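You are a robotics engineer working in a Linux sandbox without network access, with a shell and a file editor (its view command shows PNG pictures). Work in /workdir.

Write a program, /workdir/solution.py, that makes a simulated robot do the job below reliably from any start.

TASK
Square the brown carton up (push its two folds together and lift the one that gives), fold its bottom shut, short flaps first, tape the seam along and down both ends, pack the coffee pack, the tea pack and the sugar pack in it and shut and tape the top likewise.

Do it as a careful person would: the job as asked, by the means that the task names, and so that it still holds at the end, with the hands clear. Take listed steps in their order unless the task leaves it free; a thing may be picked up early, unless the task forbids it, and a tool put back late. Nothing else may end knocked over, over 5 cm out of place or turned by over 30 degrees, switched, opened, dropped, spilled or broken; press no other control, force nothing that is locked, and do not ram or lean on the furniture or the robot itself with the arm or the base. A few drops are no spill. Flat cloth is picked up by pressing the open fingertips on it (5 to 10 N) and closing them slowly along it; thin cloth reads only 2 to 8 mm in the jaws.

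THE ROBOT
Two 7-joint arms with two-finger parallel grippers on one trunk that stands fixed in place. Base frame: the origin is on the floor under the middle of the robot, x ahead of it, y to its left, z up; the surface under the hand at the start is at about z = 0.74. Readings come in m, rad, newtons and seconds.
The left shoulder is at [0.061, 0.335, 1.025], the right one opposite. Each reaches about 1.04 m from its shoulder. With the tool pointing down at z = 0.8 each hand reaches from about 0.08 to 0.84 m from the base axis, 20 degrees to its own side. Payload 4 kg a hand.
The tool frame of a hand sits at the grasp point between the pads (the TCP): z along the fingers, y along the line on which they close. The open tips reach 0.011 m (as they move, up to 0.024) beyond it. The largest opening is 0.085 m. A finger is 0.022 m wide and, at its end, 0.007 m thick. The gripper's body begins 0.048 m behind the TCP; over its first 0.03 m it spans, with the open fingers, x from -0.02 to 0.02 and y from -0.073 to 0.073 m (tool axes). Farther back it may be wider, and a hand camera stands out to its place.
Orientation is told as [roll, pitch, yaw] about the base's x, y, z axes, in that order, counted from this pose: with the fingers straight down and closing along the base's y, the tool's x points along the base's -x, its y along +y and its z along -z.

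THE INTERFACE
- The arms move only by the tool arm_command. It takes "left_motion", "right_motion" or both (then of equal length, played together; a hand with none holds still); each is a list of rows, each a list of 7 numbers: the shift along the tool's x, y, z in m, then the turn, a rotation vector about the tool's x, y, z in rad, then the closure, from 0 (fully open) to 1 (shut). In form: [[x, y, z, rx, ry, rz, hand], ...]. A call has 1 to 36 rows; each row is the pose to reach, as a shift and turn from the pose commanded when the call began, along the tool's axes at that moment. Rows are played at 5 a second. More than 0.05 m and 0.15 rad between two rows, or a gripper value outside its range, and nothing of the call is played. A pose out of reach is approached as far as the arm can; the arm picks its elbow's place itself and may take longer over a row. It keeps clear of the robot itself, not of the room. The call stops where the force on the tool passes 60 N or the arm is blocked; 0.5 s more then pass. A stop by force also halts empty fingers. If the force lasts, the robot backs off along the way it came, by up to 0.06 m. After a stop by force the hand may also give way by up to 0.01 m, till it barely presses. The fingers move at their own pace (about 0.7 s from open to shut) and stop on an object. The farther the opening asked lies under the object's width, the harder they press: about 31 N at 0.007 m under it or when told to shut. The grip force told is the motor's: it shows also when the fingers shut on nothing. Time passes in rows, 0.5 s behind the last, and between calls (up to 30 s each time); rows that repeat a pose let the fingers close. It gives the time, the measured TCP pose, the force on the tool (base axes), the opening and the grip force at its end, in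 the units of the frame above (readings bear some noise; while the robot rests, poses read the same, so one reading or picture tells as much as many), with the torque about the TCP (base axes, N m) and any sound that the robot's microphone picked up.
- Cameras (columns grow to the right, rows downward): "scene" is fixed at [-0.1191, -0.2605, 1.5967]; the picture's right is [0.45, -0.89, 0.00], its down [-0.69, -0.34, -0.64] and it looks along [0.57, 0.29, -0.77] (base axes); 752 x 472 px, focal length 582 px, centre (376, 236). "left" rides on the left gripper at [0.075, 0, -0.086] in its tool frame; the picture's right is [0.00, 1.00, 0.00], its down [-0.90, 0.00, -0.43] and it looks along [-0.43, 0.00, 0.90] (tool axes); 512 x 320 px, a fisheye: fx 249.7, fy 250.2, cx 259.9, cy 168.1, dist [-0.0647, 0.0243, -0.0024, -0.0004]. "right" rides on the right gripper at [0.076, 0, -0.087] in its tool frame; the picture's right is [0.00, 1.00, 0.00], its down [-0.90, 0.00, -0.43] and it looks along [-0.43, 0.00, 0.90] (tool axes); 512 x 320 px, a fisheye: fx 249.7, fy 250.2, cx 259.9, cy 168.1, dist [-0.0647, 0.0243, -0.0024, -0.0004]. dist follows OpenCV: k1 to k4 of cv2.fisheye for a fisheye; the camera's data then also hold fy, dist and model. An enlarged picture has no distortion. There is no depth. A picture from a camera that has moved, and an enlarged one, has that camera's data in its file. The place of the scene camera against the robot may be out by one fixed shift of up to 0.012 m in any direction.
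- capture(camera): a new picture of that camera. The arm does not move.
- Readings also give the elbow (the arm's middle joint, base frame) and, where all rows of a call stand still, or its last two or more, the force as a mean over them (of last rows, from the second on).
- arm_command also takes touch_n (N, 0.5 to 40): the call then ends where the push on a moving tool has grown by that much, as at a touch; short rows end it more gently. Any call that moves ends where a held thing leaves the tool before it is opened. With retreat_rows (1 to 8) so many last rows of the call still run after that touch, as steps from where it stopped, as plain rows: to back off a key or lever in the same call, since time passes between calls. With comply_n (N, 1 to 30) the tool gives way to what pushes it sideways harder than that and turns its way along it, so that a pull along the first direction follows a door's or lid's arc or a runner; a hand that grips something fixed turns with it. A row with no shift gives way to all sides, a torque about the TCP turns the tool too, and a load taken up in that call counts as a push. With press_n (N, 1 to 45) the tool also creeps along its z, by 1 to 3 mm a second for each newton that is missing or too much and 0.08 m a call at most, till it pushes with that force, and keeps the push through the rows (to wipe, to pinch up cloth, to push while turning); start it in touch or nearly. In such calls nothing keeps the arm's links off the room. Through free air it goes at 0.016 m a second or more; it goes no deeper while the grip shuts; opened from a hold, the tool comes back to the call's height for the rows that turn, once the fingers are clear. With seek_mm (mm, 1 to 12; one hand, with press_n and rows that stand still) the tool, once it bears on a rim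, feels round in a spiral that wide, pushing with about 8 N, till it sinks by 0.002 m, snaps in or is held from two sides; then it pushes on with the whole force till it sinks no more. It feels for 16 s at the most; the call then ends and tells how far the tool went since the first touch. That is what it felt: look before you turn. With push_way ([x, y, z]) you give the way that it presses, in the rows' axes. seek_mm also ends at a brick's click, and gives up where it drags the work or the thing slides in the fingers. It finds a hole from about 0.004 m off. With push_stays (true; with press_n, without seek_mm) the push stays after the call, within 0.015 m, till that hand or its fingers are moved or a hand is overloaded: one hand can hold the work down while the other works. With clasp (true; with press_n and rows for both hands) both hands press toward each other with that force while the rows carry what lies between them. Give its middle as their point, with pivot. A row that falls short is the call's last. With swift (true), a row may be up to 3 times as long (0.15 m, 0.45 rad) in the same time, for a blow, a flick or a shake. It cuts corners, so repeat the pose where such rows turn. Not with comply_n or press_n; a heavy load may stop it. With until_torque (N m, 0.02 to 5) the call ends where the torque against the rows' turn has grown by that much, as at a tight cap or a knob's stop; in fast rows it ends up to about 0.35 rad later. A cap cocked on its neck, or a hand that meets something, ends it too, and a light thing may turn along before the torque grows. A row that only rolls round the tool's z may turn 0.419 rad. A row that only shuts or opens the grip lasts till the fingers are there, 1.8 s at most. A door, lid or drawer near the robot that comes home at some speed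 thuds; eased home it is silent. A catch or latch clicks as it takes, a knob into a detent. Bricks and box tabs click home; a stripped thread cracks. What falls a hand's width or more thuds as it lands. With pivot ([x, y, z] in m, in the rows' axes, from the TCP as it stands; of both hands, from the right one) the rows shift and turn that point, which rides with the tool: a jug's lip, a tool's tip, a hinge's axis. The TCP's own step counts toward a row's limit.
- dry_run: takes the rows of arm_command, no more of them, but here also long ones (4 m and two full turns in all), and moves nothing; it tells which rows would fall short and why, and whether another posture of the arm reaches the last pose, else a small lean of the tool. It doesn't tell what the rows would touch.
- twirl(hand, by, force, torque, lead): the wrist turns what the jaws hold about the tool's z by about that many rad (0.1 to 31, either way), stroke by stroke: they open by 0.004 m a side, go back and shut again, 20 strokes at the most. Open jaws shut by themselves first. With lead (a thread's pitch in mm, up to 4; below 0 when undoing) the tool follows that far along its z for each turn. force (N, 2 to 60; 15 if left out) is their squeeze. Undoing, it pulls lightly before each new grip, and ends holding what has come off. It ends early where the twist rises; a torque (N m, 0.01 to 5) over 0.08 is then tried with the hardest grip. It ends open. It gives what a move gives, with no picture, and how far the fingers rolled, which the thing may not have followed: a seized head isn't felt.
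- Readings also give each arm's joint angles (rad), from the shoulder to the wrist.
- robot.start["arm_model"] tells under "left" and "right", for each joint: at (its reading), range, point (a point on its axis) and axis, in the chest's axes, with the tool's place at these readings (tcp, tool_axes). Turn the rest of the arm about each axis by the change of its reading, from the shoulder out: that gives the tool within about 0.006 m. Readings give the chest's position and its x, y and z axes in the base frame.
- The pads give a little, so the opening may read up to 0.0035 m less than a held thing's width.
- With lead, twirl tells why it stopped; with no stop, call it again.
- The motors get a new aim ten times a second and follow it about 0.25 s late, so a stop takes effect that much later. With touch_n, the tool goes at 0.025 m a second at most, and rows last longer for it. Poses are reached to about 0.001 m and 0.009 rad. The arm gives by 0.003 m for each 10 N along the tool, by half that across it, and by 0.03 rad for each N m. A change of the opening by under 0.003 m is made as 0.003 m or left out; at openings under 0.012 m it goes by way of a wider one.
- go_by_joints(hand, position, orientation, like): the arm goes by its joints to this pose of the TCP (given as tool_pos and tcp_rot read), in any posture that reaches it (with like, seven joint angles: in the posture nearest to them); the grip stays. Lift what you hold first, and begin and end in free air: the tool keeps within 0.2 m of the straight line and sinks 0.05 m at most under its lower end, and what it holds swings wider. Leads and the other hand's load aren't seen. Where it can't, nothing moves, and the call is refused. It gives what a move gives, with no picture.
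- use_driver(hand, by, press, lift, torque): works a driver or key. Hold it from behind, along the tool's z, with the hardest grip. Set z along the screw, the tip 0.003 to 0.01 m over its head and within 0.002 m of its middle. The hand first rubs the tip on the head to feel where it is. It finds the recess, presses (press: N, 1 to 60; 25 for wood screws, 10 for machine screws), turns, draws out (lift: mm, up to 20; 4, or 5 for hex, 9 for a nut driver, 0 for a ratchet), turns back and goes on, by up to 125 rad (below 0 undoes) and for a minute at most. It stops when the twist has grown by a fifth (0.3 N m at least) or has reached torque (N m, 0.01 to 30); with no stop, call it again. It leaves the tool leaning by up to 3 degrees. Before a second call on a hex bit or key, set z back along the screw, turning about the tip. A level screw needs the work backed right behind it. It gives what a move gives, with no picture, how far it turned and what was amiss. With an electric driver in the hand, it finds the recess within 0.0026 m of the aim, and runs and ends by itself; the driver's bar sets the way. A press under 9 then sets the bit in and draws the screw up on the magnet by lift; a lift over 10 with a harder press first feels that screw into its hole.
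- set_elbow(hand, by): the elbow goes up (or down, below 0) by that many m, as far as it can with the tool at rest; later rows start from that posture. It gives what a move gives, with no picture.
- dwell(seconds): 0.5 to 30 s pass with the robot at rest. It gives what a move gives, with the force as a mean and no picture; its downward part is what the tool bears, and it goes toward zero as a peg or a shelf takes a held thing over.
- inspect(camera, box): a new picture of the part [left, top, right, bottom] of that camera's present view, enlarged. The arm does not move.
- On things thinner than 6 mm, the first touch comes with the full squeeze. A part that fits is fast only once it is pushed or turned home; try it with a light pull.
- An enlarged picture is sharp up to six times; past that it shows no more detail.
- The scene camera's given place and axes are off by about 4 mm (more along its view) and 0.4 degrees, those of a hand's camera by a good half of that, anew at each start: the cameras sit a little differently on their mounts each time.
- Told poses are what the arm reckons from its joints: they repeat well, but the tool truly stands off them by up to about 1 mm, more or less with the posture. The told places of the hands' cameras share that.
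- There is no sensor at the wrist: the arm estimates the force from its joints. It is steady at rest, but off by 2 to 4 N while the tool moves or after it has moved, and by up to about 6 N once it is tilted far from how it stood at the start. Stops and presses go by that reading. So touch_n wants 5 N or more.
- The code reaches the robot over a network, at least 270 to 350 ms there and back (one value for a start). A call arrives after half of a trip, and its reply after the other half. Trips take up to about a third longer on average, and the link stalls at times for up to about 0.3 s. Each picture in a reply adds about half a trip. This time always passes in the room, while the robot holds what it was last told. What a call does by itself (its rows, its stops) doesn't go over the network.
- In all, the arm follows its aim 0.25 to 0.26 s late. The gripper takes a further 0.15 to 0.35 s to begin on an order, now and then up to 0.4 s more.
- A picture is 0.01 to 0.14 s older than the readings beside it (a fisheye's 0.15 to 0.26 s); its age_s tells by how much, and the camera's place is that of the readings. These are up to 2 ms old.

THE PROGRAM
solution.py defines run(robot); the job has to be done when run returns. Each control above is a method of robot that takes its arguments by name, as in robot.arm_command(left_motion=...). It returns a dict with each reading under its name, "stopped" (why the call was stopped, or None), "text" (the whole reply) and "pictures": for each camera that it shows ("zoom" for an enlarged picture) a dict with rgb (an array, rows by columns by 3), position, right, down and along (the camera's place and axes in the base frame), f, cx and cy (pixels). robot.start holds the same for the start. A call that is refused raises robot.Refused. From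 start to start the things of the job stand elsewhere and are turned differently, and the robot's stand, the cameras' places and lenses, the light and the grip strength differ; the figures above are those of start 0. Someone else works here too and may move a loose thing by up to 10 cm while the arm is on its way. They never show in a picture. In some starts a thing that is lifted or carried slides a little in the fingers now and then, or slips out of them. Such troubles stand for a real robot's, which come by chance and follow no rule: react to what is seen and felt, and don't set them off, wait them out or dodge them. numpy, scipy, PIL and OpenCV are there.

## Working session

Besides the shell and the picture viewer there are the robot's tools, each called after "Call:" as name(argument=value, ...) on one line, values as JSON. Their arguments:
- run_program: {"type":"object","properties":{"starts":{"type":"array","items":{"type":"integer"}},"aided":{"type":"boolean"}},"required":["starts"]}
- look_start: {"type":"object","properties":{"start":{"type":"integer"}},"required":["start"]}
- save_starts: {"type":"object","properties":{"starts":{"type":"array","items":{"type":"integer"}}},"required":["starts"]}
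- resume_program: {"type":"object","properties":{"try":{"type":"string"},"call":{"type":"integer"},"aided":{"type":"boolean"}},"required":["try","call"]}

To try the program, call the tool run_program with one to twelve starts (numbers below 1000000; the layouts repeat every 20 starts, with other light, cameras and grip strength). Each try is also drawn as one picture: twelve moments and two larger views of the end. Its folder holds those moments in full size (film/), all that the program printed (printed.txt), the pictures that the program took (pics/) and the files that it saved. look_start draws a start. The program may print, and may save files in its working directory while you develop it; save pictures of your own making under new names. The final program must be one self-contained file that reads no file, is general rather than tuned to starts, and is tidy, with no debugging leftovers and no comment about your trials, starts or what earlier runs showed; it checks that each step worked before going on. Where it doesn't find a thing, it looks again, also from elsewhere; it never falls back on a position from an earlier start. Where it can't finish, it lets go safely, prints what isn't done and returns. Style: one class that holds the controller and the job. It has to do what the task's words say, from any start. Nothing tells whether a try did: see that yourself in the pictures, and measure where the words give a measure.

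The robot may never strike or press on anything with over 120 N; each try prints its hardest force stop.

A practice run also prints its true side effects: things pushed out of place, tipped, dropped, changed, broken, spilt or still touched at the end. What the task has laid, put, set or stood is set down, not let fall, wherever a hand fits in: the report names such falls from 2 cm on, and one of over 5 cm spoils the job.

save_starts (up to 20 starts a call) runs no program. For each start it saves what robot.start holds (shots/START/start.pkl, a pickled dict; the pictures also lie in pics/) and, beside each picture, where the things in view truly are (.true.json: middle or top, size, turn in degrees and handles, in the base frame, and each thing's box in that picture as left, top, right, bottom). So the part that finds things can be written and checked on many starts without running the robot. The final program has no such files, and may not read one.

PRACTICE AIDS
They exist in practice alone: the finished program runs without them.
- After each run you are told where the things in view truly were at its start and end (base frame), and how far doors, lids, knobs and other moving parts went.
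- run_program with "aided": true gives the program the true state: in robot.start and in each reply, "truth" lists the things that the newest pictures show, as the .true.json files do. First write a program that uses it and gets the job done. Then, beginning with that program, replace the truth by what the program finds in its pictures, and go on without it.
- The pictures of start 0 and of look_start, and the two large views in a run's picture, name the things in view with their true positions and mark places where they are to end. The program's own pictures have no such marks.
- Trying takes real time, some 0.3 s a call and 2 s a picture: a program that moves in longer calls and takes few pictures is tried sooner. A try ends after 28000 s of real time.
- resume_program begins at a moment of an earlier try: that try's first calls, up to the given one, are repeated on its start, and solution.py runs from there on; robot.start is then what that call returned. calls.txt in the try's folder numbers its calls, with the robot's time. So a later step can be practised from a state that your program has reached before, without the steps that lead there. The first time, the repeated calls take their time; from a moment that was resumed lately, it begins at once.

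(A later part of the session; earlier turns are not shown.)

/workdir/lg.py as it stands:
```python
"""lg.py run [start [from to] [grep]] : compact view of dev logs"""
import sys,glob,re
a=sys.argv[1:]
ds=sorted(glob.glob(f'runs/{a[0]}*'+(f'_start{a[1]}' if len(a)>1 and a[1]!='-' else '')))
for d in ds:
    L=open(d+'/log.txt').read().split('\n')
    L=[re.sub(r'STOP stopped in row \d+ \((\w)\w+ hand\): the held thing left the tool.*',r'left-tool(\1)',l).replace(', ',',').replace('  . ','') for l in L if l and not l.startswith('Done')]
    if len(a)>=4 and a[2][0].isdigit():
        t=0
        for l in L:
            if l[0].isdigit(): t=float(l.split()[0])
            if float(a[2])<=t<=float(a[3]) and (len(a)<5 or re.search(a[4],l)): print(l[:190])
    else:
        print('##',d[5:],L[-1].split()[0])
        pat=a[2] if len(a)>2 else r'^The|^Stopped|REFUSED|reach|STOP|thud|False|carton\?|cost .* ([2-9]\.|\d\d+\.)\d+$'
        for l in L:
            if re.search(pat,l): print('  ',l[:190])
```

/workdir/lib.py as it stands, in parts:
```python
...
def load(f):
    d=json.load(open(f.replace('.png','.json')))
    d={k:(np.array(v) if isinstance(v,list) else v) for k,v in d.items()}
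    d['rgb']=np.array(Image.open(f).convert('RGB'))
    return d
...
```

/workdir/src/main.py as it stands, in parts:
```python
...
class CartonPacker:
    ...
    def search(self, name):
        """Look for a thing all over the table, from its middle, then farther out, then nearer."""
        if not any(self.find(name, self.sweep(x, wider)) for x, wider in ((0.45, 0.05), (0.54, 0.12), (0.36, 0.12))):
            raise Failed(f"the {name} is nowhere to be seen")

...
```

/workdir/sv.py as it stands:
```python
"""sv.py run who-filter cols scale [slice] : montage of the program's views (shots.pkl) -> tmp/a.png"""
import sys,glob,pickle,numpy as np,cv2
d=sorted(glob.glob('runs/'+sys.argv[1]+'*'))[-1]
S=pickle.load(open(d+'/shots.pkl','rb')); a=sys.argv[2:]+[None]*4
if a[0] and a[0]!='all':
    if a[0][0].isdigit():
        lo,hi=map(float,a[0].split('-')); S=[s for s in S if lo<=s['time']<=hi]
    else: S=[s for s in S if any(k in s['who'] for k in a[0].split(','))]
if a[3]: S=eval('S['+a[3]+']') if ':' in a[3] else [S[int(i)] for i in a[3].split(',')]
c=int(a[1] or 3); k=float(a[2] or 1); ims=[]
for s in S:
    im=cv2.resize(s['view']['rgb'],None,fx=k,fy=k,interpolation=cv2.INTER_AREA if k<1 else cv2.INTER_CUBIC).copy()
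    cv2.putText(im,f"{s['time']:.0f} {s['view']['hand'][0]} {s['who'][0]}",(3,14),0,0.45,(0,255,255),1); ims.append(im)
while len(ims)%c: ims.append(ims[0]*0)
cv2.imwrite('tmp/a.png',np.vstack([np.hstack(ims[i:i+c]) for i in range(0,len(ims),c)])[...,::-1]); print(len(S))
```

```bash
cd /workdir; python3 lg.py 056 131 256 400 | cut -c1-150 | head -40; python3 sv.py 056_start131 110-260 3 0.9 :9
```

```text
256 find sugar True [0.833,0.048,1.245] [0.73,0.59,0.47,0.41] err [3.2,-2.5] 0.3 (0.088,0.054,0.032,0) 0.756
263 take l[0.8333,0.0475,0.7749] F[-2.1,-1.4,2.2] w0.0741
268 take l[0.7908,0.063,0.8968] F[-1.7,-2.6,1.1] w0.0748
268 find sugar True [0.84,0.049,1.212] [0.62,0.61,0.44,0.32] err [0.5,1.7] -1.6 (0.088,0.032,0.054,0) 0.756
273 cost left take [ 0.5  0.6  0.3  1.  -0.2  1.3 -1.4] 25.82
276 find sugar True [0.842,0.045,1.245] [0.74,0.46,0.44,0.43] err [3.5,-2.0] 0.3 (0.088,0.054,0.032,0) 0.756
282 cost left take [ 0.5  0.6  0.3  1.  -0.2  1.3 -1.5] 24.57
286 find sugar True [0.842,0.045,1.254] [0.65,0.56,0.47,0.39] err [3.2,-2.0] 0.9 (0.088,0.054,0.032,0) 0.756
293 take l[0.8419,0.045,0.7752] F[-2.0,-1.4,0.9] w0.0748
299 take l[0.8015,0.0609,0.897] F[-1.2,-0.8,0.0] w0.0748
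299 find sugar True [0.848,0.046,1.196] [0.64,0.62,0.47,0.38] err [0.6,2.1] -3.5 (0.088,0.032,0.054,0) 0.756
305 cost left take [ 0.5  0.6  0.3  1.  -0.2  1.3 -1.4] 27.33
309 find sugar True [0.85,0.043,1.245] [0.71,0.52,0.5,0.4] err [2.8,-1.2] -0.7 (0.088,0.054,0.032,0) 0.756
313 cost left take [ 0.5  0.6  0.3  1.  -0.2  1.3 -1.5] 26.75
317 find sugar True [0.85,0.042,1.253] [0.69,0.55,0.47,0.42] err [3.0,-1.9] -0.2 (0.088,0.054,0.032,0) 0.756
324 take l[0.8495,0.0428,0.7742] F[-1.5,-0.6,1.9] w0.0748
329 take l[0.8081,0.0576,0.8971] F[-1.4,-0.6,0.8] w0.0743
329 find sugar True [0.858,0.04,1.245] [0.64,0.64,0.44,0.3] err [3.5,-2.0] -0.7 (0.088,0.054,0.032,0) 0.756
329 NUDGE sugar
332 cost left nudge [ 0.4  0.6  0.3  1.  -0.4  1.2 -1.7] 10.03
336 approach l[0.8404,0.0647,0.952] F[-2.3,-0.4,1.3] w0.0 ! left hand out of reach,approached as far as the arm can: row 6 (row 6: joint 4 at its end 
344 nudge l[0.8505,0.061,0.7979] F[-1.6,-0.6,2.0] w0.0 ! touch
347 nudge l[0.8493,0.0835,0.796] F[0.3,-0.3,2.9] w0.0
349 nudge l[0.8462,0.086,0.8423] F[-1.5,-1.5,-1.0] w0.0 ! left hand out of reach,approached as far as the arm can: row 3 (row 3: joint 4 at its end (1
354 cost left take [ 0.5  0.6  0.3  1.  -0.2  1.3 -1.5] 27.64
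358 find sugar True [0.861,0.057,1.285] [0.78,0.55,0.53,0.35] err [3.5,-3.0] -0.4 (0.088,0.054,0.032,0) 0.756
363 cost left take [ 0.5  0.6  0.3  1.  -0.2  1.3 -1.5] 26.88
367 find sugar True [0.861,0.057,1.298] [0.66,0.54,0.47,0.39] err [3.5,-2.5] 0.4 (0.088,0.054,0.032,0) 0.756
374 take l[0.856,0.0591,0.7854] F[-2.4,0.4,1.2] w0.0743 ! left hand out of reach,approached as far as the arm can: row 5 (row 5: joint 4 at its end (1
379 take l[0.8194,0.0725,0.8967] F[-0.4,-0.6,3.0] w0.0743
379 find sugar True [0.873,0.055,1.291] [0.64,0.61,0.45,0.31] err [3.0,-1.3] -0.0 (0.088,0.054,0.032,0) 0.756
379 NUDGE sugar
382 cost left nudge [ 0.4  0.6  0.3  1.  -0.4  1.2 -1.6] 16.69
387 approach l[0.8421,0.0818,0.9619] F[-0.4,-0.2,1.0] w0.0 ! left hand out of reach,approached as far as the arm can: row 6 (row 6: joint 4 at its end
395 nudge l[0.863,0.0761,0.7978] F[-0.7,-0.2,2.0] w0.0 ! touch
398 nudge l[0.8627,0.0915,0.7966] F[-0.3,-4.2,4.6] w0.0 ! left hand out of reach,approached as far as the arm can: row 7 (row 7: joint 4 at its end (1
400 nudge l[0.8599,0.0923,0.8325] F[-2.7,-2.0,0.0] w0.0 ! left hand out of reach,approached as far as the arm can: row 3 (row 3: joint 4 at its end (1
7
```

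View /workdir/tmp/a.png

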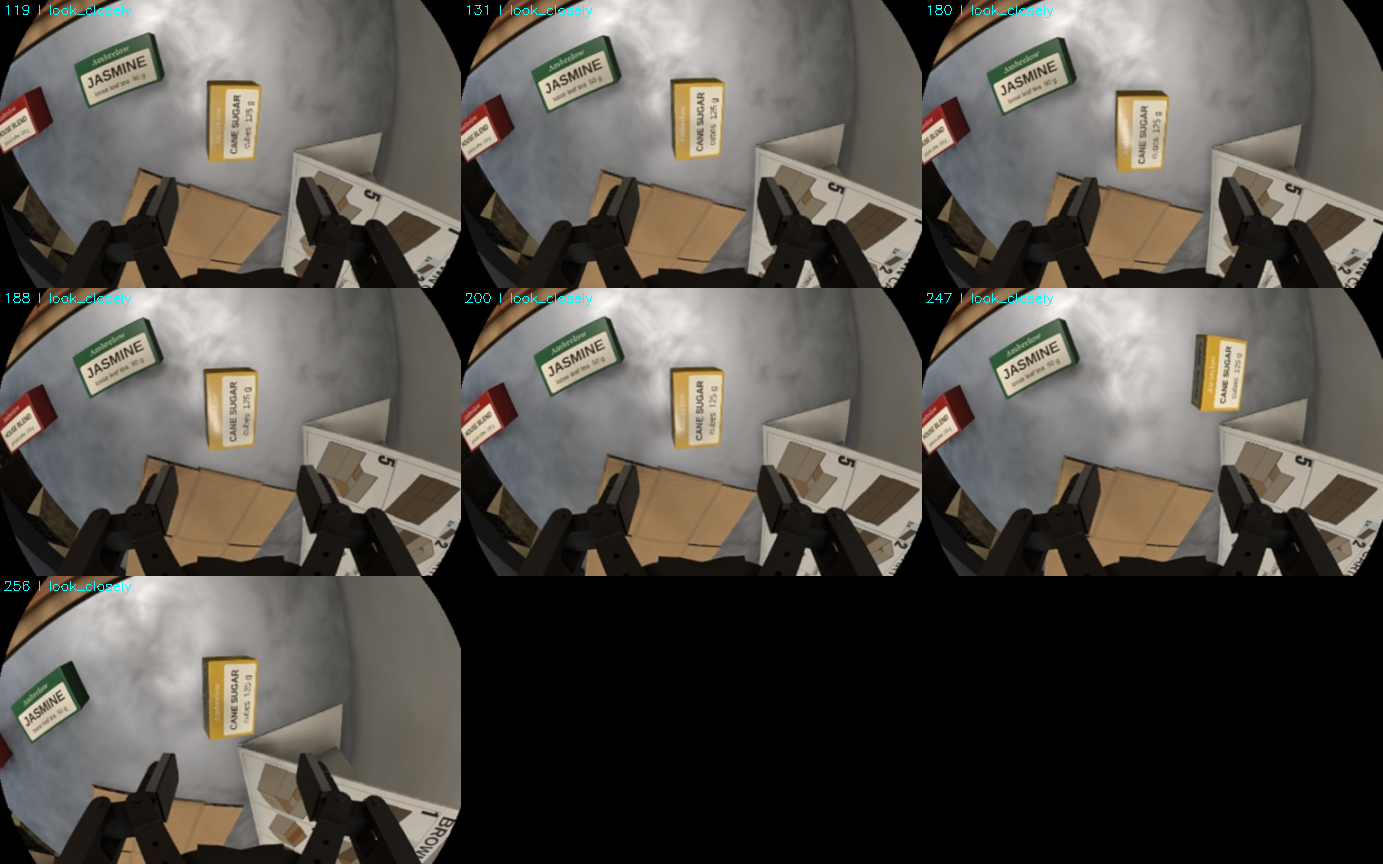

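```bash
cd /workdir; python3 lg.py 056 123 400 1200 'begin_strip r|roll_to|heard' | cut -c1-140 | head -36; echo;  python3 lg.py 056 124 400 720 'begin_strip r|roll_to|heard|hub' | cut -c1-140 | head -10; python3 sv.py 056_start123 505-680 3 0.9 0,1,4,5,6,8
```

```text
516 begin_strip r[0.5895,-0.1475,1.0476] F[3.5,-0.9,2.4] w0.022 ! heard: rip
521 begin_strip r[0.5766,-0.1458,1.1009] F[-2.4,0.0,4.4] w0.022 ! heard: rip,rip,rip
525 roll_to r[0.5145,-0.1443,1.0992] F[-1.9,0.0,4.6] w0.022
534 roll_to r[0.3971,-0.1424,1.0987] F[-1.4,-0.7,5.9] w0.022 ! heard: snap,rip,snap
613 begin_strip r[0.5874,-0.1491,1.0486] F[3.9,-0.1,1.9] w0.0224 ! heard: rip
617 begin_strip r[0.5757,-0.1465,1.1014] F[-3.0,0.1,2.9] w0.022 ! heard: rip,rip
621 roll_to r[0.5134,-0.1456,1.0989] F[-1.6,-0.1,5.0] w0.022
624 tape l[0.3933,0.0787,1.0539] F[0.3,-2.1,-0.8] w0.0601 ! heard: snap,rip
630 roll_to r[0.3962,-0.1426,1.0987] F[-1.8,0.0,3.0] w0.022 ! heard: snap
706 begin_strip r[0.5849,-0.1504,1.0484] F[5.3,-0.7,1.1] w0.0224 ! heard: rip
711 begin_strip r[0.5746,-0.1493,1.1013] F[-1.1,-0.3,1.8] w0.022 ! heard: rip,rip
715 roll_to r[0.5123,-0.1469,1.0987] F[-0.9,1.0,4.5] w0.022 ! heard: rip
717 tape l[0.3926,0.0777,1.0542] F[2.1,-2.6,-0.5] w0.0601 ! heard: snap,rip
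723 roll_to r[0.3949,-0.1436,1.0987] F[-2.7,0.6,5.7] w0.022 ! heard: rip,rip,rip
725 tape r[0.4072,-0.1444,1.1792] F[-1.9,-1.0,2.4] w0.022 ! heard: snap
800 begin_strip r[0.5831,-0.1515,1.0486] F[5.4,0.3,2.1] w0.0224 ! heard: rip
804 begin_strip r[0.5735,-0.1509,1.1019] F[-1.5,-0.1,3.0] w0.022 ! heard: rip,rip
808 roll_to r[0.5116,-0.1488,1.0996] F[-1.6,-0.7,3.6] w0.022
816 roll_to r[0.3928,-0.144,1.0988] F[-2.5,-0.7,7.2] w0.022 ! heard: snap,rip,rip,rip,rip,rip
818 tape r[0.4064,-0.1444,1.1798] F[-2.1,-0.9,1.8] w0.022 ! heard: snap
894 begin_strip r[0.5817,-0.1542,1.0468] F[7.1,-1.5,1.9] w0.0224 ! heard: rip
898 begin_strip r[0.5726,-0.1522,1.1007] F[-0.4,-0.6,7.0] w0.022 ! heard: rip,rip
902 roll_to r[0.51,-0.1498,1.101] F[-2.6,-1.5,3.4] w0.022
910 roll_to r[0.3932,-0.1448,1.1] F[-2.6,-0.5,5.8] w0.022 ! heard: snap,rip,rip,rip,rip
912 tape r[0.4052,-0.145,1.1781] F[-1.6,-0.3,2.7] w0.022 ! heard: snap
987 begin_strip r[0.5774,-0.1576,1.047] F[3.9,-2.1,3.3] w0.0228 ! heard: rip
991 begin_strip r[0.5697,-0.1558,1.1009] F[-1.3,0.8,2.5] w0.022 ! heard: rip,rip
995 roll_to r[0.5075,-0.1525,1.1004] F[-1.5,-2.0,4.1] w0.022
1004 roll_to r[0.39,-0.1465,1.0991] F[-2.0,-1.2,3.3] w0.022 ! heard: snap,rip
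1006 tape r[0.4026,-0.1454,1.1791] F[-2.3,-1.1,2.3] w0.022 ! heard: snap
1082 begin_strip r[0.5763,-0.1594,1.0483] F[6.1,-2.1,2.8] w0.0228 ! heard: rip
1086 begin_strip r[0.5697,-0.158,1.1027] F[-0.2,0.5,2.3] w0.022 ! heard: rip,rip
1090 roll_to r[0.5068,-0.154,1.0998] F[-2.1,-0.8,2.8] w0.022 ! heard: rip
1098 roll_to r[0.3901,-0.146,1.0989] F[-1.0,-0.9,6.6] w0.022 ! heard: snap,rip
1101 tape r[0.4021,-0.1468,1.1811] F[-2.8,-0.1,2.5] w0.022 ! heard: snap

432 hub [ 68.3 -27.  -26.1] T [-0.07 -0.04 -0.24] grip 20.9
444 hub [ 67.5 -27.4 -24.1] T [-0.15  0.16 -0.05] grip 20.7
449 hub [ 67.7 -28.3 -25.1] T [-0.34 -0.18 -0.1 ] grip 21.2
453 begin_strip r[0.5847,-0.1387,1.0472] F[2.8,-1.3,-6.7] w0.0227 ! heard: rip
458 begin_strip r[0.5774,-0.1374,1.1009] F[0.8,0.2,-6.4] w0.022 ! heard: rip
462 roll_to r[0.5153,-0.1373,1.0993] F[0.8,0.7,3.4] w0.022 ! heard: rip,rip,rip
464 tape l[0.3954,0.0822,1.0542] F[-2.0,-0.4,-0.7] w0.0592 ! heard: rip
470 roll_to r[0.3972,-0.1374,1.0991] F[2.1,-0.7,5.1] w0.022 ! heard: rip,rip,rip,rip
472 tape r[0.4099,-0.1378,1.1756] F[1.1,-0.3,-7.9] w0.022 ! heard: snap
482 hub [ 69.7 -28.2 -24.1] T [-0.22 -0.49 -0.14] grip 20.8
6
```

View /workdir/tmp/a.png

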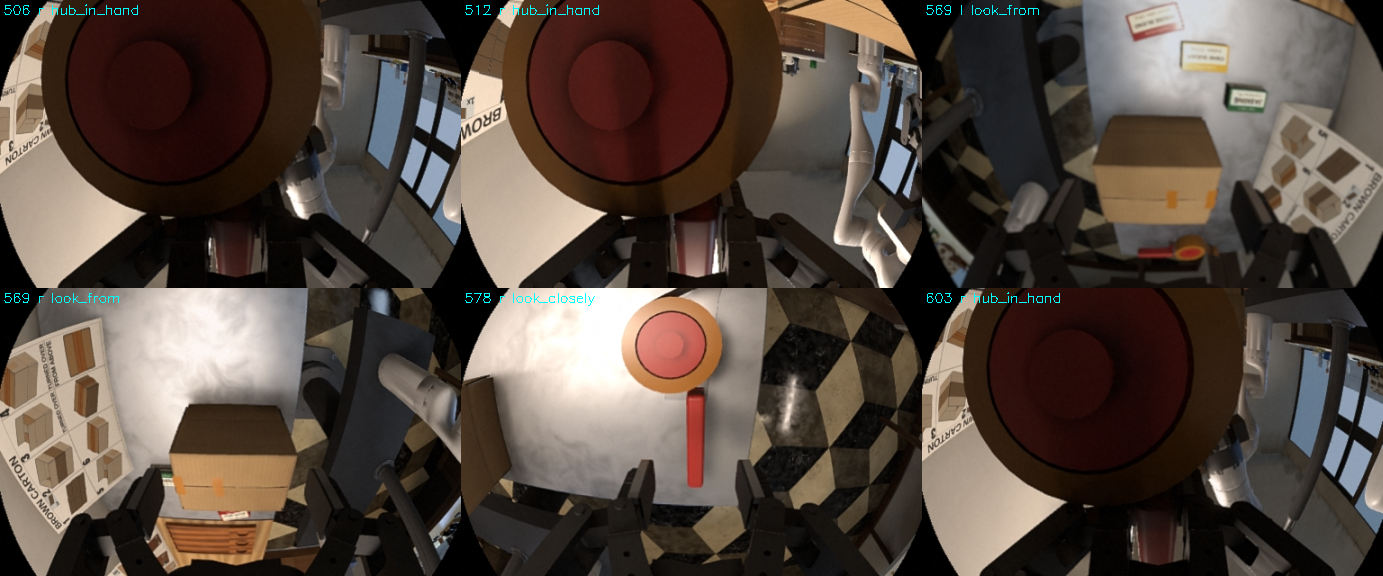

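```bash
cd /workdir; cat > tmp/s2.py <<'EOF'
import sys,glob,re,numpy as np
for d in sorted(sum([glob.glob(f'runs/{r}*') for r in sys.argv[1:]],[])):
    try: L=open(d+'/log.txt').read().split('\n')
    except: continue
    R=[(i,l) for i,l in enumerate(L) if re.search(r'\. (tape|begin_strip|roll_to) r\[',l)]
    F=lambda l: eval(re.search(r'F(\[.*?\])',l).group(1))[2]
    out=[]
    for k,(i,l) in enumerate(R):
        if 'roll_to' in l and 'roll_to' not in R[k-1][1] and k+1<len(R):
            b=[F(x[1]) for x in R[k-4:k]]; h=l+R[k+1][1]+''.join(L[i:R[k+1][0]][1:])
            out.append(f"{b[1]:.0f}/{b[2]:.0f}/{b[3]:.0f}>{(F(l)+F(R[k+1][1]))/2:.1f}{'S' if 'snap' in h else ''}")
    print(d[5:8],d[-3:],' '.join(out[:7]))
EOF
python3 tmp/s2.py 046 047 052 056
```

```text
046 100 -1/-0/3>3.9 -0/-2/6>5.5 -0/-2/0>4.4 1/-1/1>3.8
046 101 -3/-4/-2>4.1 -4/-4/-3>5.3 -3/-2/-4>4.7 -4/-3/-2>5.3
046 104 -5/-6/-4>5.0 -5/-6/-5>4.7 -6/-7/-5>3.9 -6/-7/-5>4.6
046 106 -3/-5/3>4.5 -4/-5/3>3.5
046 107 -8/-7/-8>6.2 -8/-9/-8>4.4 -8/-9/-8>6.5 -8/-10/-5>7.0
046 108 -2/-4/-4>4.9 -4/-4/-5>4.3 -4/-5/-3>5.2 -3/-3/-3>5.7
046 109 -3/-5/2>4.3 -3/-4/-3>5.2 -3/-4/-3>4.7 -4/-4/-0>4.5
046 118 -1/-3/-2>4.8 -1/-2/-1>5.8
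047 106 -4/-5/6>5.2 -4/-4/4>3.4
047 110 -5/-5/3>5.7 -2/-4/4>4.1 -4/-6/0>5.7 -3/-4/-2>5.3
047 112 0/0/1>4.2
047 113 -4/-5/-5>4.0 -6/-5/-4>4.0S -5/-5/-4>4.0S -5/-6/-4>4.0S -6/-5/-5>4.9S -4/-4/-3>4.5S -5/-5/-5>4.9
047 114 -2/-3/-2>5.2 -3/-3/-2>4.0
047 116 -4/-4/4>5.0 -5/-5/4>4.6 -6/-5/-1>5.8 -4/-5/3>4.9 -5/-5/2>4.2
047 117 -4/-6/1>2.0 -4/-5/-4>5.2 -7/-5/3>3.8 -6/-6/-3>3.6 -5/-6/-7>5.7
047 118 -2/-3/-4>5.4 -2/-3/-1>4.0 -3/-3/-3>5.8 -3/-4/-2>5.2
052 105 -5/-7/-4>4.9 -4/-6/-4>4.7 -5/-6/-4>5.0 -5/-6/-4>4.5
052 113 -5/-6/-4>5.2 -5/-7/-4>4.0 -5/-5/-4>4.2 -6/-6/-3>4.2
052 119 -5/-6/-5>6.4 -4/-6/-5>4.9 -5/-7/-4>3.8 -5/-7/-5>4.8
052 121 -5/-6/-6>2.2 -5/-6/-3>3.0 -5/-7/-4>4.4 -6/-8/-5>6.0
052 122 -2/-0/-0>4.0 -1/-0/3>6.6 -1/-1/4>3.4 0/-2/3>6.5
052 126 -2/-3/1>4.2 -2/-2/5>3.3
052 132 -4/-4/2>5.5 -4/-5/-3>1.7S
052 134 -3/-2/-3>4.2 -4/-4/-4>4.5 -4/-4/-3>5.4 -3/-4/-3>3.9
056 123 1/2/4>5.2S 3/2/3>4.0S 4/1/2>5.1S 2/2/3>5.4S 2/2/7>4.6S 3/3/2>3.7S 3/3/2>4.7S
056 124 -6/-7/-6>4.2 -6/-6/-5>4.2 -8/-7/-6>3.8 -5/-6/-5>5.3
056 127 -6/-7/-8>3.9 -6/-6/-5>4.2 -5/-6/-6>4.9 -6/-7/-6>4.1
056 128 -4/-6/-4>4.8 -6/-5/-3>5.2 -6/-6/-4>4.8 -6/-7/-6>4.6
056 129 -10/-11/-8>5.7 -9/-10/-9>3.8 -9/-9/-8>3.5 -8/-9/-8>4.6
056 130 -3/-3/-2>4.8 -2/-5/-3>5.6 -2/-2/-3>4.6 -3/-4/-1>4.8
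056 131 
056 132 -5/-4/-2>6.0 -4/-5/-2>5.6 -4/-5/-4>5.2 -3/-5/-3>3.6
056 135 -4/-5/-4>4.3 -3/-5/-3>4.9 -3/-3/-2>3.8
056 136 -3/-6/1>2.9 -4/-4/0>5.0 -4/-4/-0>2.3 -3/-4/-3>4.8
056 137 -5/-5/-4>4.8 -7/-8/-5>5.5 -6/-5/-3>3.6 -5/-6/-6>5.0
056 138 -8/-7/-4>5.8 -7/-4/-3>3.1 -7/-7/-5>5.4 -6/-7/-5>5.3
```

```bash
cd /workdir; python3 - <<'EOF'
import pickle
S=pickle.load(open('runs/056_start135/shots.pkl','rb'))
for t in S[-1]['truth']+S[-2]['truth']+S[-3]['truth']:
    if 'gun' in t['name']: print(t)
EOF
python3 sv.py 056_start135 1248-1300 2 1.3; python3 - <<'EOF'
import cv2
a=cv2.imread('/workdir/tmp/a.png'); import glob
b=cv2.imread(sorted(glob.glob('/workdir/runs/056_start135/film/*'))[-1]); b=cv2.resize(b,(a.shape[1],int(b.shape[0]*a.shape[1]/b.shape[1])))
import numpy as np; cv2.imwrite('/workdir/tmp/a.png',np.vstack([a,b[200:]]))
EOF
```

```text
{'name': 'red tape gun', 'centre': [0.391, -0.3, 0.814], 'size': [0.307, 0.125, 0.058], 'yaw': -98.0, 'tilt': 40, 'foot_top_z': [0.691, 0.936], 'handles': [[0.386, -0.221, 0.866]]}
{'name': 'red tape gun', 'centre': [0.391, -0.3, 0.814], 'size': [0.307, 0.125, 0.058], 'yaw': -98.0, 'tilt': 40, 'foot_top_z': [0.691, 0.936], 'handles': [[0.386, -0.221, 0.866]]}
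{'name': 'red tape gun', 'centre': [0.391, -0.3, 0.814], 'size': [0.307, 0.125, 0.058], 'yaw': -98.0, 'tilt': 40, 'foot_top_z': [0.691, 0.936], 'handles': [[0.386, -0.221, 0.866]]}
4
```

View /workdir/tmp/a.png

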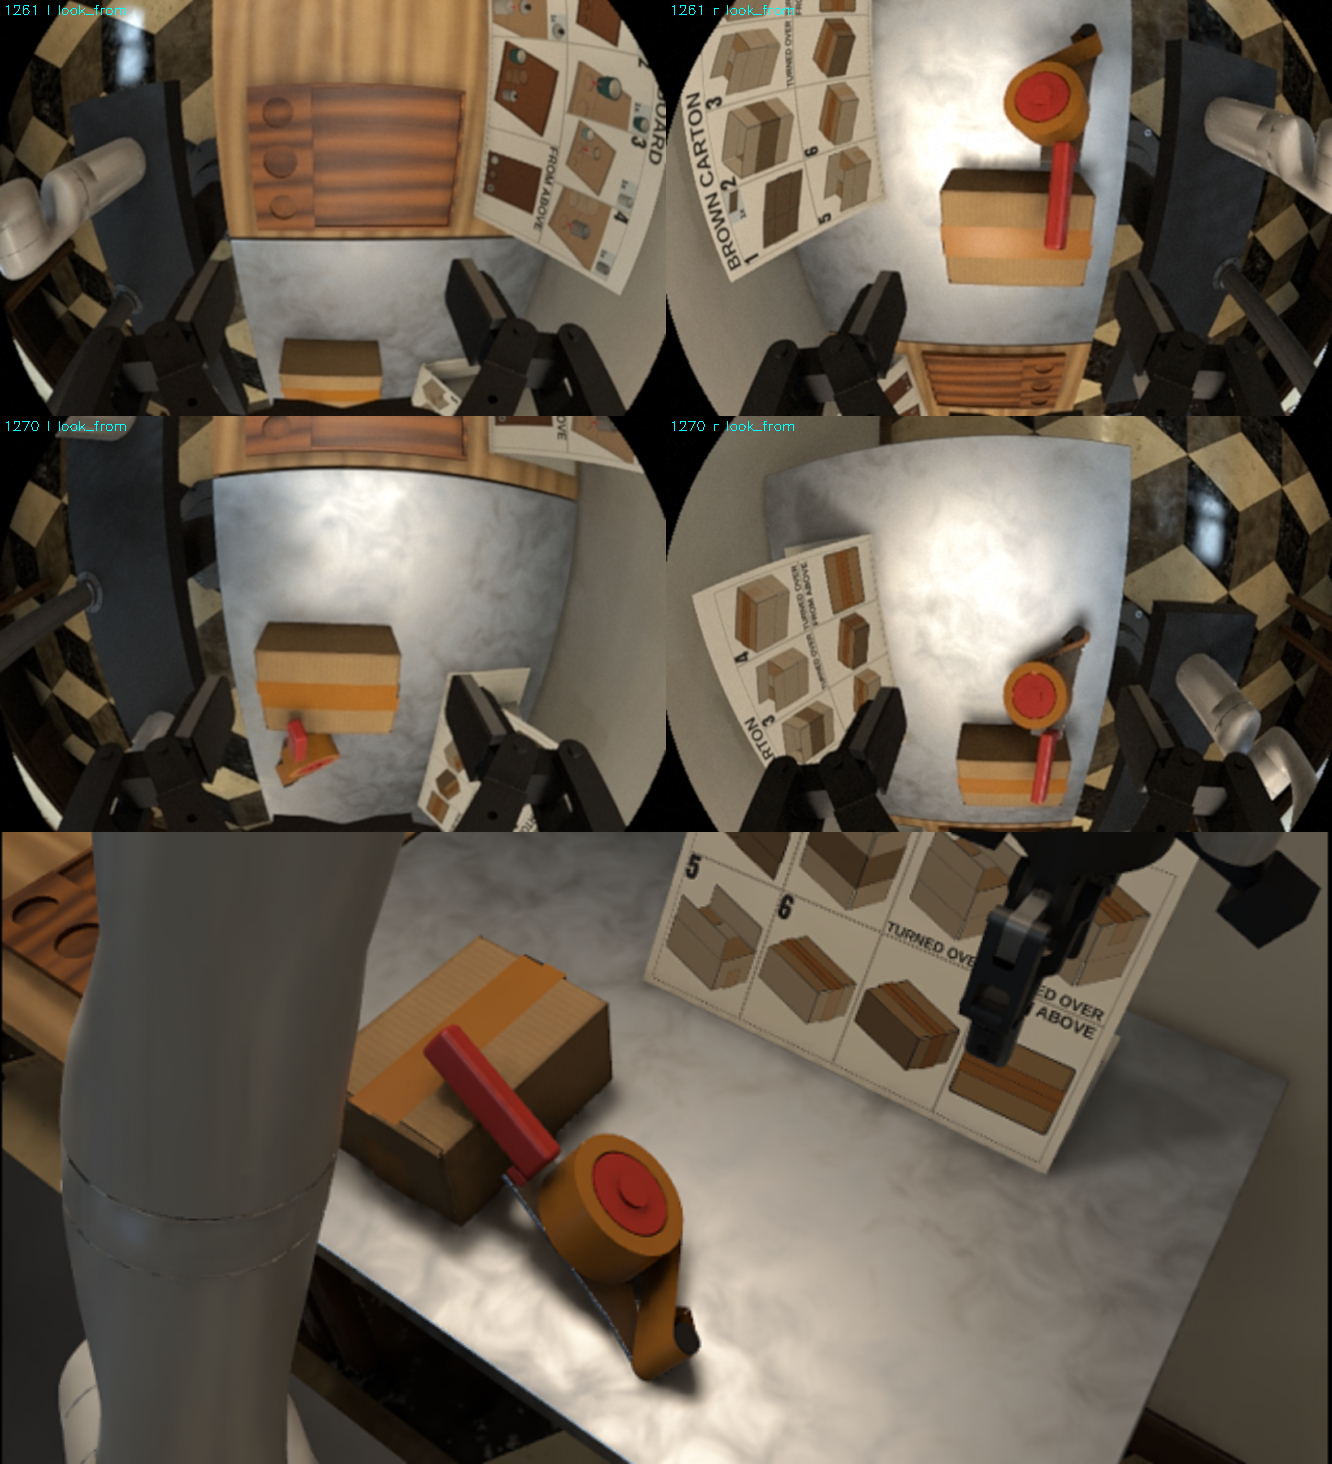

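```bash
cd /workdir; cat > tmp/g1.py <<'EOF'
import sys,glob,re,pickle,numpy as np
n=0
for d in sorted(sum([glob.glob(f'runs/{r}*') for r in sys.argv[1:]],[])):
    try: L=open(d+'/log.txt').read().split('\n'); S=pickle.load(open(d+'/shots.pkl','rb'))
    except: continue
    n+=sum('grip_gun r' in l and 'grip_gun' not in L[i+1] for i,l in enumerate(L[:-1]))
    sp=[l for l in L if ' spot ' in l]
    for i,l in enumerate(L):
        if 'look for the tape gun' in l or 'tape gun slipped' in l:
            p=L[i-1]; t=float(p.split()[0])
            g=[x for s in S if t<s['time']<t+40 for x in s['truth'] if 'gun' in x['name']]
            t0=[float(x.split()[0]) for x in L[:i] if 'grip_gun r' in x]
            print(d[5:8],d[-3:],sp and sp[0][8:24],f"+{t-t0[-1]:.0f}s" if t0 else '',re.sub(r'F\[.*','',p)[:46].replace(', ',','),l[-22:],g and (g[0]['centre'],g[0]['yaw'],g[0].get('tilt')))
print(n)
EOF
python3 tmp/g1.py 038 039 04 052 056
```

```text
038 t11 [ 0.535 -0.068   +43s 555   . tape r[0.5293,-0.2769,1.0891]  and lost what it held. ([0.669, -0.158, 0.769], 171.0, 0)
038 t15 [ 0.44  -0.151   +35s 657 find gun False [0.499,-0.572,0.217] [0.2 n is not at its place. ([0.5, -0.584, 0.769], 14.0, 0)
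038 rt3 [ 0.45  -0.143   +5s 1358   . tape r[0.4699,-0.4874,0.8228]  and lost what it held. ([0.506, -0.52, 0.769], -31.0, 0)
046 100 [0.39 0.01 0.74] +44s 728   . tape r[0.3751,-0.2322,0.9253]  and lost what it held. ([0.345, -0.195, 0.769], -114.0, 0)
046 100 [0.39 0.01 0.74] +8s 1539   . tape r[0.3741,-0.2377,0.9134]  and lost what it held. ([0.331, -0.265, 0.769], -58.0, 0)
046 106 [ 0.45  -0.143   +14s 1739   . tape r[0.6111,-0.15,0.9529]  and lost what it held. ([0.633, -0.165, 0.769], -111.0, 0)
047 112 [ 0.45  -0.015   +44s 499   . tape r[0.4534,-0.2611,0.906]  and lost what it held. ([0.393, -0.185, 0.769], -81.0, 0)
047 113 [ 0.45  -0.075   +0s 2807   . grip_gun r[0.4783,-0.4753,0.8135]  un is not in the jaws. ([0.5, -0.45, 0.769], 19.0, 0)
047 113 [ 0.45  -0.075   +0s 3067   . grip_gun r[0.4772,-0.4735,0.8109]  un is not in the jaws. ([0.503, -0.461, 0.769], 19.0, 0)
056 130 [ 0.45  -0.143   +11s 415   . tape r[0.461,-0.3871,0.9093]  and lost what it held. ([0.468, -0.383, 0.769], -87.0, 0)
056 135 [ 0.435 -0.154   +46s 1247   . tape r[0.4367,-0.3953,0.917]  and lost what it held. ([0.391, -0.3, 0.814], -98.0, 40)
191
```

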